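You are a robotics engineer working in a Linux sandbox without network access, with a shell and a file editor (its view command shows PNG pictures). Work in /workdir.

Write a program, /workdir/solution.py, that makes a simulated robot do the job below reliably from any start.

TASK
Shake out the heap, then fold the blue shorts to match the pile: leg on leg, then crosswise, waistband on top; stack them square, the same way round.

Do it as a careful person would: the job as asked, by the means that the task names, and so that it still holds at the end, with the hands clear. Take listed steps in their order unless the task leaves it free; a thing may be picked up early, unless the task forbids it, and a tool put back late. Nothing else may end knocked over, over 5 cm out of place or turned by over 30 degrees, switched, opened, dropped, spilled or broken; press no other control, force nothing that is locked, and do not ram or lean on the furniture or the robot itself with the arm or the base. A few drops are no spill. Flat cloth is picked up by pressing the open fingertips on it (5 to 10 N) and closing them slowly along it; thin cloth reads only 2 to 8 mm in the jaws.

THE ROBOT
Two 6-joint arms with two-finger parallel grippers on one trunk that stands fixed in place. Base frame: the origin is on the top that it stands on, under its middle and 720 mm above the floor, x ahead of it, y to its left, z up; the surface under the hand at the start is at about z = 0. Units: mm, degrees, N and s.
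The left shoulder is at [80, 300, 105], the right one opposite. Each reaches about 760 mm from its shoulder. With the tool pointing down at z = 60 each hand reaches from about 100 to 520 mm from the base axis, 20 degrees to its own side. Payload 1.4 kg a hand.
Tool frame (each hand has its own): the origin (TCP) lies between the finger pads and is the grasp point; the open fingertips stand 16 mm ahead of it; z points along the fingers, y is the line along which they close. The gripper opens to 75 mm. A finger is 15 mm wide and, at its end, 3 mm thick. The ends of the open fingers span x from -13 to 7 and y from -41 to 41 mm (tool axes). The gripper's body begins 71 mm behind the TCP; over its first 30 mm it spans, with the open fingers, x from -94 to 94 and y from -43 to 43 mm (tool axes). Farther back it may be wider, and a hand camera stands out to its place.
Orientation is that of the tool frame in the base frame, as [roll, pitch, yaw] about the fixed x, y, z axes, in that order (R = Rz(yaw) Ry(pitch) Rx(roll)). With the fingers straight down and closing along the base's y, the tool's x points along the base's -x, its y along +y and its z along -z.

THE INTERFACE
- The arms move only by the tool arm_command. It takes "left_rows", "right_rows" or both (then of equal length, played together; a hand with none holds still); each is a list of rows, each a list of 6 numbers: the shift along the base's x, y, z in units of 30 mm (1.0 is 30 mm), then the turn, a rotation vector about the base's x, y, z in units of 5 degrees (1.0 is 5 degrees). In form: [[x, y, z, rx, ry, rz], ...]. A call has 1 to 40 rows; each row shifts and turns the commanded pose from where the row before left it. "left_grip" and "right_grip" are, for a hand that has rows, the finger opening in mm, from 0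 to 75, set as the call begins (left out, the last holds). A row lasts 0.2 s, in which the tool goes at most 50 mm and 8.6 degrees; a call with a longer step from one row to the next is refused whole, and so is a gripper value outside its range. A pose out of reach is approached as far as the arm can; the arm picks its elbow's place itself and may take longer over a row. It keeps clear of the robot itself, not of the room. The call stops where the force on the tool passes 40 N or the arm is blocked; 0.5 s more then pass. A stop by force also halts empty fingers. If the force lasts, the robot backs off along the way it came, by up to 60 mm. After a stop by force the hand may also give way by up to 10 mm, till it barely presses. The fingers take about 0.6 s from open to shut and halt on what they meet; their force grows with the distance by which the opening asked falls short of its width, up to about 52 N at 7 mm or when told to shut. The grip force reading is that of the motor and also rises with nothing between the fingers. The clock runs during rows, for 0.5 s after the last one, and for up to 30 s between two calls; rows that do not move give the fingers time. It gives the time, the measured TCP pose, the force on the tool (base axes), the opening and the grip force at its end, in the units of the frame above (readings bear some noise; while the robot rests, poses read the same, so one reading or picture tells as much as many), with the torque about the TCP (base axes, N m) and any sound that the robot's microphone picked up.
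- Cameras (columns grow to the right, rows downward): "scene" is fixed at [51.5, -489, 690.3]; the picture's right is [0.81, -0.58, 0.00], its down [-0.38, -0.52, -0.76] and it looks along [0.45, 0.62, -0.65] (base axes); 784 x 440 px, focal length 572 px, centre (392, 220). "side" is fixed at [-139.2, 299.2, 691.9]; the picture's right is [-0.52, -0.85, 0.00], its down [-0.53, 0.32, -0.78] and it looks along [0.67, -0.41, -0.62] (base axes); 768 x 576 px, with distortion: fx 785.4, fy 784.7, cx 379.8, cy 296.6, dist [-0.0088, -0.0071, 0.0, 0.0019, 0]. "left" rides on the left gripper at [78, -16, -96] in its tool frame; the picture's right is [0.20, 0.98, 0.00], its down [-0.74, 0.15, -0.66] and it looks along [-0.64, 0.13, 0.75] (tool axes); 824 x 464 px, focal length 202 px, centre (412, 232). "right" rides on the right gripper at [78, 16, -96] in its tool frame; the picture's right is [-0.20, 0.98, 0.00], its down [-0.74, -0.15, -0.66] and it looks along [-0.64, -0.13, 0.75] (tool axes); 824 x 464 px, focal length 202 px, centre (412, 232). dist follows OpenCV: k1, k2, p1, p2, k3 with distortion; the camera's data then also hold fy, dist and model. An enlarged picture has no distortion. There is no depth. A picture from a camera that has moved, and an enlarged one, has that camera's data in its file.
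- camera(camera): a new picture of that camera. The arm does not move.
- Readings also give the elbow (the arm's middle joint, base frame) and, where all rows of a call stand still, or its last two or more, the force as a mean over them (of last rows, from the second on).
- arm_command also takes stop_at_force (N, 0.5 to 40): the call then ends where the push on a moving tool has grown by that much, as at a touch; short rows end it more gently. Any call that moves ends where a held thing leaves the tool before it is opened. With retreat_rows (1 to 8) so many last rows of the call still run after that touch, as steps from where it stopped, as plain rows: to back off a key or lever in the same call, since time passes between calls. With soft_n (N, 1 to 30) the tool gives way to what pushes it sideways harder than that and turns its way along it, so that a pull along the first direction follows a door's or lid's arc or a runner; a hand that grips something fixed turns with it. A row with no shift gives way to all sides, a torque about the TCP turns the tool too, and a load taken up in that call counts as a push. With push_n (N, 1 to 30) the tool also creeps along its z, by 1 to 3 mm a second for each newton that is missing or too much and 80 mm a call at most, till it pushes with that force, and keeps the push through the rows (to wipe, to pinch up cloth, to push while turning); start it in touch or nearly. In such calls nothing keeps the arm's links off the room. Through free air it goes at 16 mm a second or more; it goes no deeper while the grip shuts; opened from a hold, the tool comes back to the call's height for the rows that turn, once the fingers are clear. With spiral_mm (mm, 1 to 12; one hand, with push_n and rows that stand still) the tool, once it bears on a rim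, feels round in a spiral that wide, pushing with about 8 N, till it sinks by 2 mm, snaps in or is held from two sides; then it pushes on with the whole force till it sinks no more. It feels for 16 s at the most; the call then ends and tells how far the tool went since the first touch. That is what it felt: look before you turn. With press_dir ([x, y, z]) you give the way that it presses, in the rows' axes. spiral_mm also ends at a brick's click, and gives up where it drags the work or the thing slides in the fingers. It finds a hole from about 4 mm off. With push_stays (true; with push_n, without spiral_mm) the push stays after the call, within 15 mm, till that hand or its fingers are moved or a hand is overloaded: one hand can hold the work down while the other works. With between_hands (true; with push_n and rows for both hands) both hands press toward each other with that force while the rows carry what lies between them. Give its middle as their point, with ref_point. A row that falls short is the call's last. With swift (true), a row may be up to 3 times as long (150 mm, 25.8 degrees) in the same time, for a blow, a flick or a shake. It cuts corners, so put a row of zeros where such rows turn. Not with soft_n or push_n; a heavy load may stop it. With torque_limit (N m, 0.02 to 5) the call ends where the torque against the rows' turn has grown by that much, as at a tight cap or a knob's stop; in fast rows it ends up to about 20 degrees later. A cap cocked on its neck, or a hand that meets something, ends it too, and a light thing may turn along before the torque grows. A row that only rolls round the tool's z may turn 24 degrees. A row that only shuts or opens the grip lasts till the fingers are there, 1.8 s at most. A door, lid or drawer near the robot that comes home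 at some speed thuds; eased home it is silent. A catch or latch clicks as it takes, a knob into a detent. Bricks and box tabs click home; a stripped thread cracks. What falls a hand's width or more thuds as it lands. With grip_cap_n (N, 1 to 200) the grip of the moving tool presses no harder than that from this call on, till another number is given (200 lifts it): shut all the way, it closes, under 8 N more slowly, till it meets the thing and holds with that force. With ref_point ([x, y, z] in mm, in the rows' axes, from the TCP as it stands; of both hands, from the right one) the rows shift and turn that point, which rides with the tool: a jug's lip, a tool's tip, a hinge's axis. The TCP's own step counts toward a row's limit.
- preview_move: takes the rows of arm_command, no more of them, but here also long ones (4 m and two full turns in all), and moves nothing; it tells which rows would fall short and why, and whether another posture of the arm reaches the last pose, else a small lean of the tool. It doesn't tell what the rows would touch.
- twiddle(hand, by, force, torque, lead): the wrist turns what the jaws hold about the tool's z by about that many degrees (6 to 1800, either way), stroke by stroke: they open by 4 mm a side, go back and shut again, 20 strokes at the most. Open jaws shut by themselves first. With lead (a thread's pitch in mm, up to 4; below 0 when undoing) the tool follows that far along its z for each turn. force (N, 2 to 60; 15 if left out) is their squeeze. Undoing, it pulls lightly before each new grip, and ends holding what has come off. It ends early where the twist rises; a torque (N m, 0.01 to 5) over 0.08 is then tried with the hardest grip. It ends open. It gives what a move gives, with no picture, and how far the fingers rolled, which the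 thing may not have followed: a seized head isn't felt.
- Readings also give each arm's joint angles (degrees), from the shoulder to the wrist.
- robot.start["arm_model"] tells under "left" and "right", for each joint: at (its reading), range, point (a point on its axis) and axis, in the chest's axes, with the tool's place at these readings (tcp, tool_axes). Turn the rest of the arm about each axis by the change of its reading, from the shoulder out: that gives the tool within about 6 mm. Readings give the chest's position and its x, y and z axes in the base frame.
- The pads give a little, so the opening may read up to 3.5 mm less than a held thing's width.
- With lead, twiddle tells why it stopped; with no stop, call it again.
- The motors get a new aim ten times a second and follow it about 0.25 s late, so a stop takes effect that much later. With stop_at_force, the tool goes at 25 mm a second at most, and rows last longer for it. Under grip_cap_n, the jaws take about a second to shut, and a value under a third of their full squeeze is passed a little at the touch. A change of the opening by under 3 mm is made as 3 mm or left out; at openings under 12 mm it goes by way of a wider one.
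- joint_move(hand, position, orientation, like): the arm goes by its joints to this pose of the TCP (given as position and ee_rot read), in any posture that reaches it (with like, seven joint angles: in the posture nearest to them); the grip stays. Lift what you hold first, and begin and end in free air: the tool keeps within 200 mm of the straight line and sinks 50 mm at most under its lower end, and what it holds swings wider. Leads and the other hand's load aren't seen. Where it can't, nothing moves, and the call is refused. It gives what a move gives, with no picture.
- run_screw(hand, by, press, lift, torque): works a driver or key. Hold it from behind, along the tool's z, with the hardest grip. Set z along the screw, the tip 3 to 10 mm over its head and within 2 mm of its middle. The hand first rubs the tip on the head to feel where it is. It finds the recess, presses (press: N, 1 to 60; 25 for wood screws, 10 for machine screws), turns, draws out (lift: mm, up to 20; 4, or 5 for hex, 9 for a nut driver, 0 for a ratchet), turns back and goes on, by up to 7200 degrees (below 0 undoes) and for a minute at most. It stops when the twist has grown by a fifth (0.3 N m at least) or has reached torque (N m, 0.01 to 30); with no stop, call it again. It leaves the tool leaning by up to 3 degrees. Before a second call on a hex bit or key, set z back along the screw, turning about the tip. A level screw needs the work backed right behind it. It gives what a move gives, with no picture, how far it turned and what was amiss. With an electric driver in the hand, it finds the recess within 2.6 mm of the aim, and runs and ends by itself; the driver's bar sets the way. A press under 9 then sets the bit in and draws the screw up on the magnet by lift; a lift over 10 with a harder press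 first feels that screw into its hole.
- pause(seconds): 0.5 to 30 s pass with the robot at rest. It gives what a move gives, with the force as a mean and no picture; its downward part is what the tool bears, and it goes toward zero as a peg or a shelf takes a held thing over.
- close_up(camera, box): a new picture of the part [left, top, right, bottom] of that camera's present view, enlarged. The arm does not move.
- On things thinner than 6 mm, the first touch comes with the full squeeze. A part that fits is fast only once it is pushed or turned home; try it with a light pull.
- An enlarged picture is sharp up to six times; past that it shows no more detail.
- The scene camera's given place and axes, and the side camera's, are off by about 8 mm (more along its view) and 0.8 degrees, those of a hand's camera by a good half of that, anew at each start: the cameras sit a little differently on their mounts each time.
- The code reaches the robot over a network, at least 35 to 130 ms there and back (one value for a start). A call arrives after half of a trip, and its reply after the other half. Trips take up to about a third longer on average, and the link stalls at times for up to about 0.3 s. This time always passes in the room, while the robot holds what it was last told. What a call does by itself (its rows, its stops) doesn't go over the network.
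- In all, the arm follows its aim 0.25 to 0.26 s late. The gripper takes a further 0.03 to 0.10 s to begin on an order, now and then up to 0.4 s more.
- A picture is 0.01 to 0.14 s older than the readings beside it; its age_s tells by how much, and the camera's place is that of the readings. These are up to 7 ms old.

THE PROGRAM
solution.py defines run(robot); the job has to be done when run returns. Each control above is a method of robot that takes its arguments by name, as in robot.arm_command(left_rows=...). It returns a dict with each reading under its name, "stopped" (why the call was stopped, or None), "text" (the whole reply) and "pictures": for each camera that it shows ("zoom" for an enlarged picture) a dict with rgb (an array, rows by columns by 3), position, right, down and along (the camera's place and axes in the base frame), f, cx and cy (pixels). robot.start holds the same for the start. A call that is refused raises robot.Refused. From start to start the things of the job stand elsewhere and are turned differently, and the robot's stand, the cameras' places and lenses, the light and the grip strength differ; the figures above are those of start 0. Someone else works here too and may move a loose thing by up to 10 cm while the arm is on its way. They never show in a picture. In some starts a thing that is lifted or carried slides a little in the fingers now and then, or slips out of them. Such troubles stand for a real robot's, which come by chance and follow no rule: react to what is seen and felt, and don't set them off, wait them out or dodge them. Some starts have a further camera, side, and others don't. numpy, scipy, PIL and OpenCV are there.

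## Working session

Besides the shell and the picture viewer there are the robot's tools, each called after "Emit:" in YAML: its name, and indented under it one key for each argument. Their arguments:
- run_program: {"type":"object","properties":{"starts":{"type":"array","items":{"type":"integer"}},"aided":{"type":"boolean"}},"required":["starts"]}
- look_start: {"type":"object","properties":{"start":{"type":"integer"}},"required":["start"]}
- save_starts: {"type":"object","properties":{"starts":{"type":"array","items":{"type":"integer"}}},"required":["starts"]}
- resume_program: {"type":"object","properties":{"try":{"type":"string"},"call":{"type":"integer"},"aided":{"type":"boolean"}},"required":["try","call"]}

Start 0 reads:
time_s: 0.0
left_position: [397.7, 293.4, 112.3]
left_ee_rot: [-179.3, -0.5, -179.8]
left_wrist_force: [-0.7, -0.7, -0.9]
left_moment: [-0.01, 0.0, 0.0]
left_grip_width: 75.0
left_gripper_force: 0.1
left_joint angles: [0.7, 25.0, 0.0, 77.0, 78.5, 89.3, 0.9]
left_elbow: [190.9, 298.0, 344.0]
right_position: [398.4, -294.0, 120.7]
right_ee_rot: [179.2, -1.1, 179.5]
right_wrist_force: [0.5, -0.8, 0.1]
right_moment: [0.03, 0.0, -0.02]
right_grip_width: 75.0
right_gripper_force: 0.1
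right_joint angles: [0.5, 26.0, 0.0, 73.8, 81.4, 89.2, 1.0]
right_elbow: [196.0, -299.0, 342.0]
chest position: [0.0, -0.0, 105.0]
chest axes: [[1.0, 0.0, 0.0], [0.0, 1.0, 0.0], [0.0, 0.0, 1.0]]
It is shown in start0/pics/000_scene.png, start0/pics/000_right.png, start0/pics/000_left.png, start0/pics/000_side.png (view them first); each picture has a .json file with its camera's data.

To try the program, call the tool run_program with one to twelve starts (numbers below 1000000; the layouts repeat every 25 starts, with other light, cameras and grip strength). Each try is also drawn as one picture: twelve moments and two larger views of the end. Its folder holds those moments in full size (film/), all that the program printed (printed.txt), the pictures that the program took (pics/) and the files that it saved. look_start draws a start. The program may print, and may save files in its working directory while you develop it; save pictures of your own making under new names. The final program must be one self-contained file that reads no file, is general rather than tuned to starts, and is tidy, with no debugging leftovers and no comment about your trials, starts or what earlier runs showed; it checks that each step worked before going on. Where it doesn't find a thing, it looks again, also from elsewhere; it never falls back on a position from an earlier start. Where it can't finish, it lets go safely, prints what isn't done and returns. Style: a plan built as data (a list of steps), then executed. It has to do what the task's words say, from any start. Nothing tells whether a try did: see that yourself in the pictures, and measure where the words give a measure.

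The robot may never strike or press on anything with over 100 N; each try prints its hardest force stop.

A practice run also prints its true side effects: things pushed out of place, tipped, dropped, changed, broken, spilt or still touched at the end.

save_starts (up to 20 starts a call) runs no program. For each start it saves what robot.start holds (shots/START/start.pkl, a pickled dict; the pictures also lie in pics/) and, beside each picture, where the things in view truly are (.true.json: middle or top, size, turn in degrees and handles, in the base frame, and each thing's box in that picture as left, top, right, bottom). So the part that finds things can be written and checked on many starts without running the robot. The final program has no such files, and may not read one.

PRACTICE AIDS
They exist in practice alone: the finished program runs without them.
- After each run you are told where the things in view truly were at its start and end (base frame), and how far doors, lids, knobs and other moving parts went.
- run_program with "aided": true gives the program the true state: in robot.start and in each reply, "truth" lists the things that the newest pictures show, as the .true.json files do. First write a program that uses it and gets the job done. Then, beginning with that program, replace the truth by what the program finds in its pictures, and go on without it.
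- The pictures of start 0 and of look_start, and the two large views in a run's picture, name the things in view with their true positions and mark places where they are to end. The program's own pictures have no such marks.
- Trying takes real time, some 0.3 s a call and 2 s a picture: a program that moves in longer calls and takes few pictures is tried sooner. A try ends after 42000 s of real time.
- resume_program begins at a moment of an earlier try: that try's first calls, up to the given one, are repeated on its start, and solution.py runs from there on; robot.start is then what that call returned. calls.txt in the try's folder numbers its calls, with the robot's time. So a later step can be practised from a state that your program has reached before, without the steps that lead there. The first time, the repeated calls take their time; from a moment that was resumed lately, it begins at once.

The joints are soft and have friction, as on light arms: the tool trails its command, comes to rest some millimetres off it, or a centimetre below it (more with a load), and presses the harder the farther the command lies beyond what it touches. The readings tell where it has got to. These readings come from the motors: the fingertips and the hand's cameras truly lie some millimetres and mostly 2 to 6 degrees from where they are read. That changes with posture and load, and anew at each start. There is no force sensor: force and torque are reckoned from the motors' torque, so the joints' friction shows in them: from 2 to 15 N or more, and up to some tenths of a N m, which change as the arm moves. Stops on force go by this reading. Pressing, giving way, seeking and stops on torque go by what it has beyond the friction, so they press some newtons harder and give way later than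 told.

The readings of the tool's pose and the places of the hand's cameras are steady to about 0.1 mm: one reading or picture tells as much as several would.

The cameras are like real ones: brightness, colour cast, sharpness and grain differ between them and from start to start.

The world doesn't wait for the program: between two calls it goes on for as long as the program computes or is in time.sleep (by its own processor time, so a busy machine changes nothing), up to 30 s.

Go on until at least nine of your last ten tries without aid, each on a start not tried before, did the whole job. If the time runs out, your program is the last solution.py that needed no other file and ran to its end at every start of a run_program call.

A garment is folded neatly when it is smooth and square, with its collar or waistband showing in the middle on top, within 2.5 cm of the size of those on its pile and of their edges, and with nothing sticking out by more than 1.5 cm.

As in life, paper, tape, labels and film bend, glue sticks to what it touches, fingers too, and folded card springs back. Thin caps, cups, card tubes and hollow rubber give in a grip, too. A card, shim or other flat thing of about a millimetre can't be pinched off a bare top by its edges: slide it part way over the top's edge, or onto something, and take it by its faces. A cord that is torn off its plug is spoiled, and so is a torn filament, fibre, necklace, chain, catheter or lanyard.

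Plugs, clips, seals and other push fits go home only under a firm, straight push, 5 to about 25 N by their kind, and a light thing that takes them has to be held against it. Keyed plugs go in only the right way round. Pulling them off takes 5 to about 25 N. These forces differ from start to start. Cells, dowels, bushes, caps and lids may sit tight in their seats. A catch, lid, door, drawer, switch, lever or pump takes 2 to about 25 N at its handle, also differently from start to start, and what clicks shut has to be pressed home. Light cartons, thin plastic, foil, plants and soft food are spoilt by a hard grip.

```bash
cd /workdir; ls -laR . | head -50; cat start0/pics/*.json; nproc; free -g; python3 -c "import cv2,scipy,numpy;print(cv2.__version__,scipy.__version__,numpy.__version__)"; pip list 2>/dev/null
```

```text
.:
total 16
drwxr-xr-x  4 agent agent 4096 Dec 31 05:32 .
drwxr-xr-x 22 root  root  4096 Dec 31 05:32 ..
drwxr-xr-x  2 agent agent 4096 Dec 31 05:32 pics
drwxr-xr-x  3 agent agent 4096 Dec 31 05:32 start0

./pics:
total 8
drwxr-xr-x 2 agent agent 4096 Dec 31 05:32 .
drwxr-xr-x 4 agent agent 4096 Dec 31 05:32 ..

./start0:
total 12
drwxr-xr-x 3 agent agent 4096 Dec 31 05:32 .
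drwxr-xr-x 4 agent agent 4096 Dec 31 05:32 ..
drwxr-xr-x 2 agent agent 4096 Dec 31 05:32 pics

./start0/pics:
total 2268
drwxr-xr-x 2 agent agent   4096 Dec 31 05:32 .
drwxr-xr-x 3 agent agent   4096 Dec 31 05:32 ..
-rw-r--r-- 1 agent agent    195 Jan  1  1970 000_left.json
-rw-r--r-- 1 agent agent 538470 Jan  1  1970 000_left.png
-rw-r--r-- 1 agent agent    197 Jan  1  1970 000_right.json
-rw-r--r-- 1 agent agent 543589 Jan  1  1970 000_right.png
-rw-r--r-- 1 agent agent    195 Jan  1  1970 000_scene.json
-rw-r--r-- 1 agent agent 576881 Jan  1  1970 000_scene.png
-rw-r--r-- 1 agent agent    273 Jan  1  1970 000_side.json
-rw-r--r-- 1 agent agent 631458 Jan  1  1970 000_side.png
{"position": [321.0, 278.5, 209.0], "right": [-0.2075, 0.9782, -0.0094], "down": [0.7439, 0.164, 0.6477], "along": [0.6351, 0.1274, -0.7618], "f": 202.0, "cx": 412.0, "cy": 232.0, "age_s": 0.038}{"position": [321.4, -278.5, 219.0], "right": [0.2111, 0.9774, 0.0089], "down": [0.7501, -0.1678, 0.6396], "along": [0.6266, -0.1284, -0.7687], "f": 202.0, "cx": 412.0, "cy": 232.0, "age_s": 0.034}{"position": [51.5, -489.0, 690.3], "right": [0.8126, -0.5828, 0.0], "down": [-0.3762, -0.5246, -0.7637], "along": [0.4451, 0.6206, -0.6455], "f": 571.7, "cx": 392.0, "cy": 220.0, "age_s": 0.085}{"position": [-139.2, 299.2, 691.9], "right": [-0.5233, -0.8522, 0.0], "down": [-0.5281, 0.3242, -0.7849], "along": [0.6688, -0.4107, -0.6197], "f": 785.4, "cx": 379.8, "cy": 296.6, "fy": 784.7, "dist": [-0.0088, -0.0071, 0.0, 0.0019, 0], "model": "radial", "age_s": 0.057}2
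               total        used        free      shared  buff/cache   available
Mem:               3           0           3           0           0           3
Swap:              0           0           0
4.12.0 1.16.1 2.3.5
```

View /workdir/start0/pics/000_scene.png

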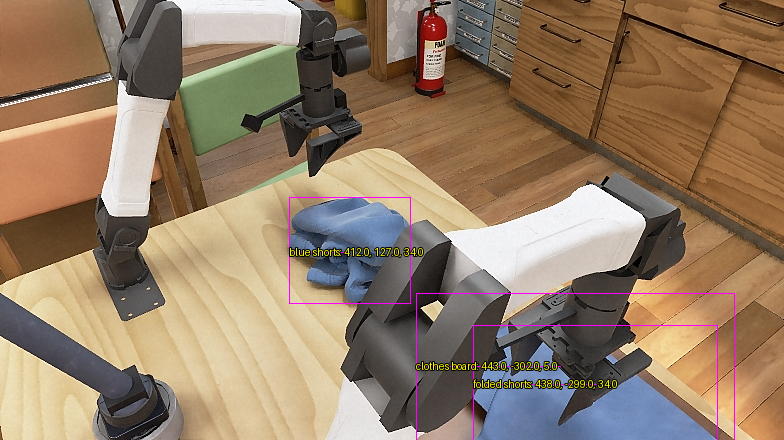

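View /workdir/start0/pics/000_side.png

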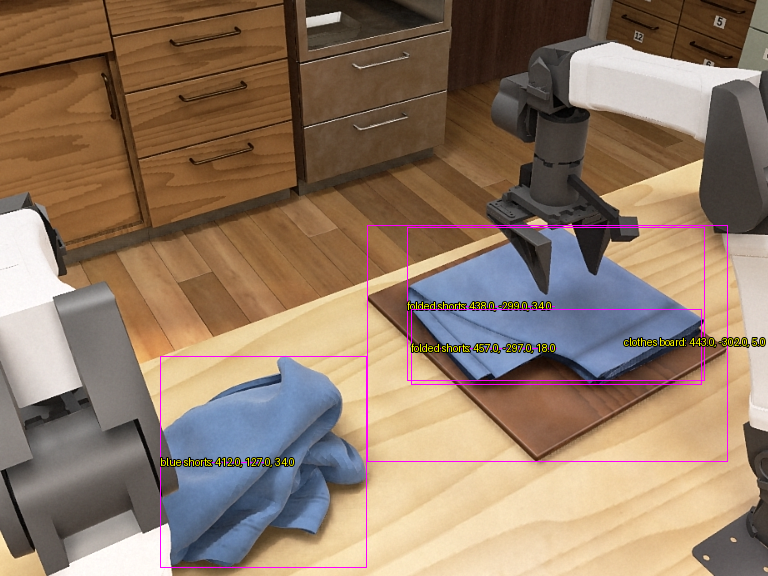

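View /workdir/start0/pics/000_left.png

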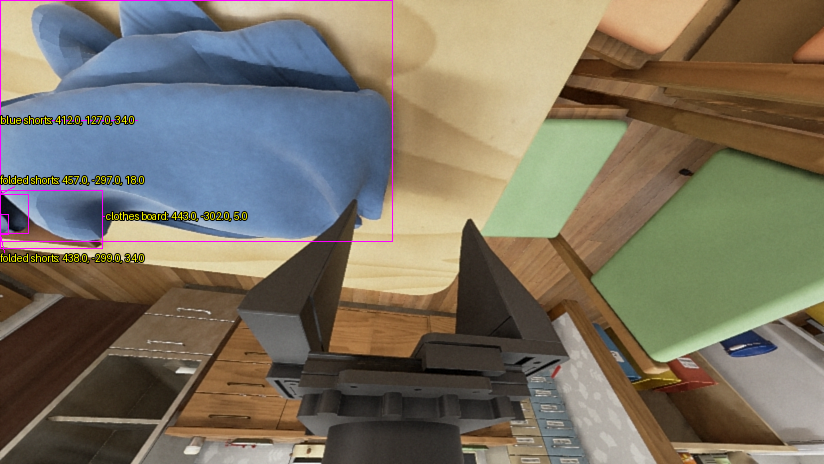

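View /workdir/start0/pics/000_right.png

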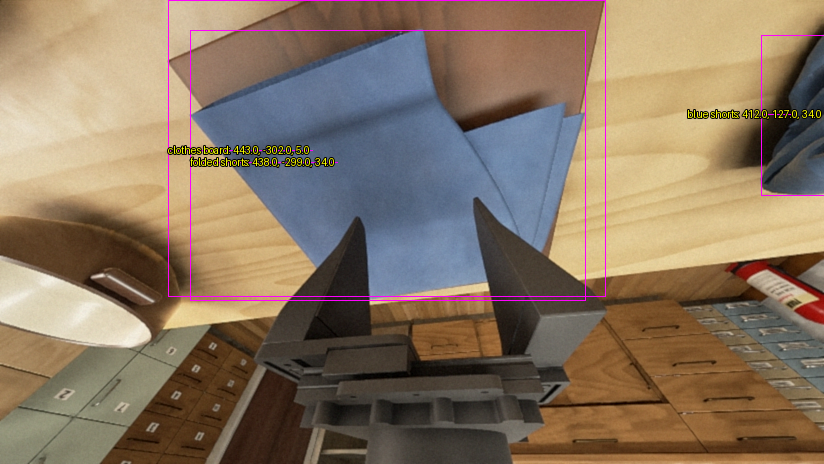

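Emit:
save_starts:
  starts: [0,1,2,3,4,5,6,7,8,9,10,11,12,13,14,15,16,17,18,19]

```text
shots/0: start.pkl, pics/000_scene.true.json, pics/000_right.true.json, pics/000_left.true.json, pics/000_side.true.json
shots/1: start.pkl, pics/000_scene.true.json, pics/000_right.true.json, pics/000_left.true.json, pics/000_side.true.json
shots/2: start.pkl, pics/000_scene.true.json, pics/000_right.true.json, pics/000_left.true.json, pics/000_side.true.json
shots/3: start.pkl, pics/000_scene.true.json, pics/000_right.true.json, pics/000_left.true.json, pics/000_side.true.json
shots/4: start.pkl, pics/000_scene.true.json, pics/000_right.true.json, pics/000_left.true.json, pics/000_side.true.json
shots/5: start.pkl, pics/000_scene.true.json, pics/000_right.true.json, pics/000_left.true.json, pics/000_side.true.json
shots/6: start.pkl, pics/000_scene.true.json, pics/000_right.true.json, pics/000_left.true.json, pics/000_side.true.json
shots/7: start.pkl, pics/000_scene.true.json, pics/000_right.true.json, pics/000_left.true.json, pics/000_side.true.json
shots/8: start.pkl, pics/000_scene.true.json, pics/000_right.true.json, pics/000_left.true.json, pics/000_side.true.json
shots/9: start.pkl, pics/000_scene.true.json, pics/000_right.true.json, pics/000_left.true.json, pics/000_side.true.json
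shots/10: start.pkl, pics/000_scene.true.json, pics/000_right.true.json, pics/000_left.true.json, pics/000_side.true.json
shots/11: start.pkl, pics/000_scene.true.json, pics/000_right.true.json, pics/000_left.true.json, pics/000_side.true.json
shots/12: start.pkl, pics/000_scene.true.json, pics/000_right.true.json, pics/000_left.true.json, pics/000_side.true.json
shots/13: start.pkl, pics/000_scene.true.json, pics/000_right.true.json, pics/000_left.true.json, pics/000_side.true.json
shots/14: start.pkl, pics/000_scene.true.json, pics/000_right.true.json, pics/000_left.true.json, pics/000_side.true.json
shots/15: start.pkl, pics/000_scene.true.json, pics/000_right.true.json, pics/000_left.true.json, pics/000_side.true.json
shots/16: start.pkl, pics/000_scene.true.json, pics/000_right.true.json, pics/000_left.true.json, pics/000_side.true.json
shots/17: start.pkl, pics/000_scene.true.json, pics/000_right.true.json, pics/000_left.true.json, pics/000_side.true.json
shots/18: start.pkl, pics/000_scene.true.json, pics/000_right.true.json, pics/000_left.true.json, pics/000_side.true.json
shots/19: start.pkl, pics/000_scene.true.json, pics/000_right.true.json, pics/000_left.true.json, pics/000_side.true.json
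```

```bash
cd /workdir; ls -R shots/0; cat shots/0/pics/000_scene.true.json; echo; python3 -c "
import pickle
d=pickle.load(open('shots/0/start.pkl','rb'))
for k,v in d.items():
    if k!='pictures': print(k,':',v)
for k,v in d['pictures'].items(): print(k,{a:b for a,b in v.items() if a!='rgb'})
"; which gcc g++ cc clang tcc; python3 --version; python3 -c "help('modules')" 2>/dev/null | head -80
```

```text
shots/0:
pics
start.pkl

shots/0/pics:
000_left.json
000_left.png
000_left.true.json
000_right.json
000_right.png
000_right.true.json
000_scene.json
000_scene.png
000_scene.true.json
000_side.json
000_side.png
000_side.true.json
{"time_s": 0.0, "things": [{"name": "blue shorts", "centre": [412.0, 127.0, 34.0], "corners": [[357.0, 265.0, 3.0], [337.0, 35.0, 1.0], [488.0, 36.0, 34.0], [478.0, 266.0, 2.0]], "top_z": 115.0, "own_corners": [[454.0, 108.0, 1.0], [472.0, 237.0, 1.0], [370.0, 257.0, 5.0], [314.0, 117.0, 2.0]], "lies_open": 0.18, "neck": [407.0, 205.0, 1.0], "box": [289, 197, 410, 303]}, {"name": "folded shorts", "centre": [438.0, -299.0, 34.0], "size": [317.0, 278.0, 16.0], "yaw": 93.0, "tilt": 0, "foot_top_z": [26.0, 42.0], "box": [473, 325, 717, 440]}, {"name": "folded shorts", "centre": [457.0, -297.0, 18.0], "size": [317.0, 278.0, 16.0], "yaw": 91.0, "tilt": 0, "foot_top_z": [7.0, 28.0]}, {"name": "clothes board", "centre": [443.0, -302.0, 5.0], "size": [330.0, 350.0, 10.0], "yaw": 92.0, "tilt": 0, "foot_top_z": [0.0, 10.0], "box": [416, 293, 734, 440]}]}
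stopped : None
text : time_s: 0.0
left_position: [397.7, 293.4, 112.3]
left_ee_rot: [-179.3, -0.5, -179.8]
left_wrist_force: [-0.7, -0.7, -0.9]
left_moment: [-0.01, 0.0, 0.0]
left_grip_width: 75.0
left_gripper_force: 0.1
left_joint angles: [0.7, 25.0, 0.0, 77.0, 78.5, 89.3, 0.9]
left_elbow: [190.9, 298.0, 344.0]
right_position: [398.4, -294.0, 120.7]
right_ee_rot: [179.2, -1.1, 179.5]
right_wrist_force: [0.5, -0.8, 0.1]
right_moment: [0.03, 0.0, -0.02]
right_grip_width: 75.0
right_gripper_force: 0.1
right_joint angles: [0.5, 26.0, 0.0, 73.8, 81.4, 89.2, 1.0]
right_elbow: [196.0, -299.0, 342.0]
chest position: [0.0, -0.0, 105.0]
chest axes: [[1.0, 0.0, 0.0], [0.0, 1.0, 0.0], [0.0, 0.0, 1.0]]
time_s : 0.0
left_position : [397.7, 293.4, 112.3]
left_ee_rot : [-179.3, -0.5, -179.8]
left_wrist_force : [-0.7, -0.7, -0.9]
left_moment : [-0.01, 0.0, 0.0]
left_grip_width : 75.0
left_gripper_force : 0.1
left_joint angles : [0.7, 25.0, 0.0, 77.0, 78.5, 89.3, 0.9]
left_elbow : [190.9, 298.0, 344.0]
right_position : [398.4, -294.0, 120.7]
right_ee_rot : [179.2, -1.1, 179.5]
right_wrist_force : [0.5, -0.8, 0.1]
right_moment : [0.03, 0.0, -0.02]
right_grip_width : 75.0
right_gripper_force : 0.1
right_joint angles : [0.5, 26.0, 0.0, 73.8, 81.4, 89.2, 1.0]
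right_elbow : [196.0, -299.0, 342.0]
chest position : [0.0, -0.0, 105.0]
chest axes : [[1.0, 0.0, 0.0], [0.0, 1.0, 0.0], [0.0, 0.0, 1.0]]
arm_model : {'left': {'at': [0.68, 24.98, 0.0, 76.99, 78.51, 89.32, 0.92], 'range': [[-148.0, 173.0], [-88.0, 118.0], [0.0, 0.0], [2.0, 175.0], [-88.0, 88.0], [2.0, 178.0], [-118.0, 118.0]], 'point': [[60.0, 300.0, -40.9], [80.0, 299.7, 0.0], [80.0, 299.7, 0.0], [191.5, 298.4, 239.3], [443.6, 295.4, 247.2], [482.4, 295.0, 172.9], [442.6, 295.0, 137.9]], 'axis': [[0.0, 0.0, -1.0], [0.0119, 0.9999, 0.0], [0.0, 0.0, 0.0], [0.0119, 0.9999, 0.0], [0.0119, 0.9999, 0.0], [0.9999, -0.0119, -0.0084], [0.0085, 0.0117, 0.9999]], 'slides': [False, False, False, False, False, False, False], 'tcp': [397.5, 293.3, 7.3], 'tool_axes': [[-1.0, -0.0042, 0.0086], [-0.0043, 0.9999, -0.0117], [-0.0085, -0.0117, -0.9999]]}, 'right': {'at': [0.47, 25.95, 0.0, 73.76, 81.38, 89.22, 0.95], 'range': [[-148.0, 173.0], [-88.0, 118.0], [0.0, 0.0], [2.0, 175.0], [-88.0, 88.0], [2.0, 178.0], [-118.0, 118.0]], 'point': [[60.0, -300.0, -40.9], [80.0, -299.8, 0.0], [80.0, -299.8, 0.0], [195.5, -298.9, 237.4], [447.1, -296.8, 255.2], [485.2, -296.5, 180.5], [445.1, -296.3, 146.0]], 'axis': [[0.0, 0.0, 1.0], [-0.0083, 1.0, 0.0], [0.0, 0.0, 0.0], [-0.0083, 1.0, 0.0], [-0.0083, 1.0, 0.0], [-0.9998, -0.0083, 0.0189], [-0.019, 0.0134, -0.9997]], 'slides': [False, False, False, False, False, False, False], 'tcp': [398.6, -294.2, 15.8], 'tool_axes': [[-0.9998, 0.0084, 0.0191], [0.0086, 0.9999, 0.0133], [-0.019, 0.0134, -0.9997]]}}
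scene {'position': array([  51.5, -489. ,  690.3]), 'right': array([ 0.8126, -0.5828,  0.    ]), 'down': array([-0.3762, -0.5246, -0.7637]), 'along': array([ 0.4451,  0.6206, -0.6455]), 'f': 571.7, 'cx': 392.0, 'cy': 220.0, 'age_s': 0.085}
right {'position': array([ 321.4, -278.5,  219. ]), 'right': array([0.2111, 0.9774, 0.0089]), 'down': array([ 0.7501, -0.1678,  0.6396]), 'along': array([ 0.6266, -0.1284, -0.7687]), 'f': 202.0, 'cx': 412.0, 'cy': 232.0, 'age_s': 0.034}
left {'position': array([321. , 278.5, 209. ]), 'right': array([-0.2075,  0.9782, -0.0094]), 'down': array([0.7439, 0.164 , 0.6477]), 'along': array([ 0.6351,  0.1274, -0.7618]), 'f': 202.0, 'cx': 412.0, 'cy': 232.0, 'age_s': 0.038}
side {'position': array([-139.2,  299.2,  691.9]), 'right': array([-0.5233, -0.8522,  0.    ]), 'down': array([-0.5281,  0.3242, -0.7849]), 'along': array([ 0.6688, -0.4107, -0.6197]), 'f': 785.4, 'cx': 379.8, 'cy': 296.6, 'fy': 784.7, 'dist': array([-0.0088, -0.0071,  0.    ,  0.0019,  0.    ]), 'model': 'radial', 'age_s': 0.057}
Python 3.13.15

Please wait a moment while I gather a list of all available modules...

OpenGL              _stat               fcntl               readline
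PIL                 _statistics         filecmp             reprlib
__future__          _string             fileinput           resource
__hello__           _strptime           fnmatch             rlcompleter
__phello__          _struct             fractions           robot_link
_abc                _suggestions        fsspec              runpy
_aix_support        _symtable           ftplib              sched
_android_support    _sysconfig          functools           scipy
_apple_support      _sysconfigdata__linux_x86_64-linux-gnu gc                  secrets
_ast                _testbuffer         genericpath         select
_asyncio            _testcapi           getopt              selectors
_bisect             _testclinic         getpass             shelve
_blake2             _testclinic_limited gettext             shlex
_bz2                _testexternalinspection glfw                shutil
_codecs             _testimportmultiple glob                signal
_codecs_cn          _testinternalcapi   graphlib            site
_codecs_hk          _testlimitedcapi    grp                 smtplib
_codecs_iso2022     _testmultiphase     gzip                socket
_codecs_jp          _testsinglephase    hashlib             socketserver
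_codecs_kr          _thread             heapq               sqlite3
_codecs_tw          _threading_local    hmac                sre_compile
_collections        _tokenize           html                sre_constants
_collections_abc    _tracemalloc        http                sre_parse
_colorize           _typing             idlelib             ssl
_compat_pickle      _uuid               imaplib             stat
_compression        _warnings           importlib           statistics
_contextvars        _weakref            importlib_resources string
_csv                _weakrefset         inspect             stringprep
_ctypes             _xxtestfuzz         io                  struct
_ctypes_test        _zoneinfo           ipaddress           subprocess
_curses             abc                 itertools           symtable
_curses_panel       absl                json                sys
_datetime           antigravity         keyword             sysconfig
_dbm                argparse            linecache           syslog
_decimal            array               locale              tabnanny
_elementtree        ast                 logging             tarfile
_functools          asyncio             lzma                tempfile
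_gdbm               atexit              mailbox             termios
_hashlib            base64              marshal             test
_heapq              bdb                 math                textwrap
_imp                binascii            mimetypes           this
_interpchannels     bisect              mmap                threading
_interpqueues       builtins            modulefinder        time
_interpreters       bz2                 mujoco              timeit
_io                 cProfile            multiprocessing     tkinter
_ios_support        calendar            netrc               token
_json               cmath               ntpath              tokenize
_locale             cmd                 nturl2path          tomllib
_lsprof             code                numbers             trace
_lzma               codecs              numpy               traceback
_markupbase         codeop              opcode              tracemalloc
_md5                collections         operator            tty
_multibytecodec     colorsys            optparse            turtle
_multiprocessing    compileall          os                  turtledemo
_opcode             concurrent          pathlib             types
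_opcode_metadata    configparser        pdb                 typing
_operator           contextlib          pickle              typing_extensions
_osx_support        contextvars         pickletools         unicodedata
_pickle             copy                pkgutil             unittest
_posixshmem         copyreg             platform            urllib
_posixsubprocess    csv                 plistlib            uuid
_py_abc             ctypes              poplib              venv
_pydatetime         curses              posix               warnings
_pydecimal          cv2                 posixpath           wave
_pyio               dataclasses         pprint              weakref
_pylong             datetime            profile             webbrowser
_pyrepl             dbm                 pstats              wsgiref
_queue              decimal             pty                 xml
_random             difflib             pwd                 xmlrpc
_sha1               dis                 py_compile          xxlimited
_sha2               doctest             pyclbr              xxlimited_35
_sha3               email               pydoc               xxsubtype
_signal             encodings           pydoc_data          zipapp
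_sitebuiltins       ensurepip           pyexpat             zipfile
_socket             enum                queue               zipimport
_sqlite3            errno               quopri              zipp
_sre                etils               random              zlibwhich: no gcc in (/usr/local/sbin:/usr/local/bin:/usr/sbin:/usr/bin:/sbin:/bin)
which: no g++ in (/usr/local/sbin:/usr/local/bin:/usr/sbin:/usr/bin:/sbin:/bin)
which: no cc in (/usr/local/sbin:/usr/local/bin:/usr/sbin:/usr/bin:/sbin:/bin)
which: no clang in (/usr/local/sbin:/usr/local/bin:/usr/sbin:/usr/bin:/sbin:/bin)
which: no tcc in (/usr/local/sbin:/usr/local/bin:/usr/sbin:/usr/bin:/sbin:/bin)
```

Emit:
save_starts:
  starts: [20,21,22,23,24,25,26,27,28,29,30,31,32,33,34,35,36,37,38,39]

```text
shots/20: start.pkl, pics/000_scene.true.json, pics/000_right.true.json, pics/000_left.true.json, pics/000_side.true.json
shots/21: start.pkl, pics/000_scene.true.json, pics/000_right.true.json, pics/000_left.true.json, pics/000_side.true.json
shots/22: start.pkl, pics/000_scene.true.json, pics/000_right.true.json, pics/000_left.true.json, pics/000_side.true.json
shots/23: start.pkl, pics/000_scene.true.json, pics/000_right.true.json, pics/000_left.true.json, pics/000_side.true.json
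shots/24: start.pkl, pics/000_scene.true.json, pics/000_right.true.json, pics/000_left.true.json, pics/000_side.true.json
shots/25: start.pkl, pics/000_scene.true.json, pics/000_right.true.json, pics/000_left.true.json, pics/000_side.true.json
shots/26: start.pkl, pics/000_scene.true.json, pics/000_right.true.json, pics/000_left.true.json, pics/000_side.true.json
shots/27: start.pkl, pics/000_scene.true.json, pics/000_right.true.json, pics/000_left.true.json, pics/000_side.true.json
shots/28: start.pkl, pics/000_scene.true.json, pics/000_right.true.json, pics/000_left.true.json, pics/000_side.true.json
shots/29: start.pkl, pics/000_scene.true.json, pics/000_right.true.json, pics/000_left.true.json, pics/000_side.true.json
shots/30: start.pkl, pics/000_scene.true.json, pics/000_right.true.json, pics/000_left.true.json, pics/000_side.true.json
shots/31: start.pkl, pics/000_scene.true.json, pics/000_right.true.json, pics/000_left.true.json, pics/000_side.true.json
shots/32: start.pkl, pics/000_scene.true.json, pics/000_right.true.json, pics/000_left.true.json, pics/000_side.true.json
shots/33: start.pkl, pics/000_scene.true.json, pics/000_right.true.json, pics/000_left.true.json, pics/000_side.true.json
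shots/34: start.pkl, pics/000_scene.true.json, pics/000_right.true.json, pics/000_left.true.json, pics/000_side.true.json
shots/35: start.pkl, pics/000_scene.true.json, pics/000_right.true.json, pics/000_left.true.json, pics/000_side.true.json
shots/36: start.pkl, pics/000_scene.true.json, pics/000_right.true.json, pics/000_left.true.json, pics/000_side.true.json
shots/37: start.pkl, pics/000_scene.true.json, pics/000_right.true.json, pics/000_left.true.json, pics/000_side.true.json
shots/38: start.pkl, pics/000_scene.true.json, pics/000_right.true.json, pics/000_left.true.json, pics/000_side.true.json
shots/39: start.pkl, pics/000_scene.true.json, pics/000_right.true.json, pics/000_left.true.json, pics/000_side.true.json
```

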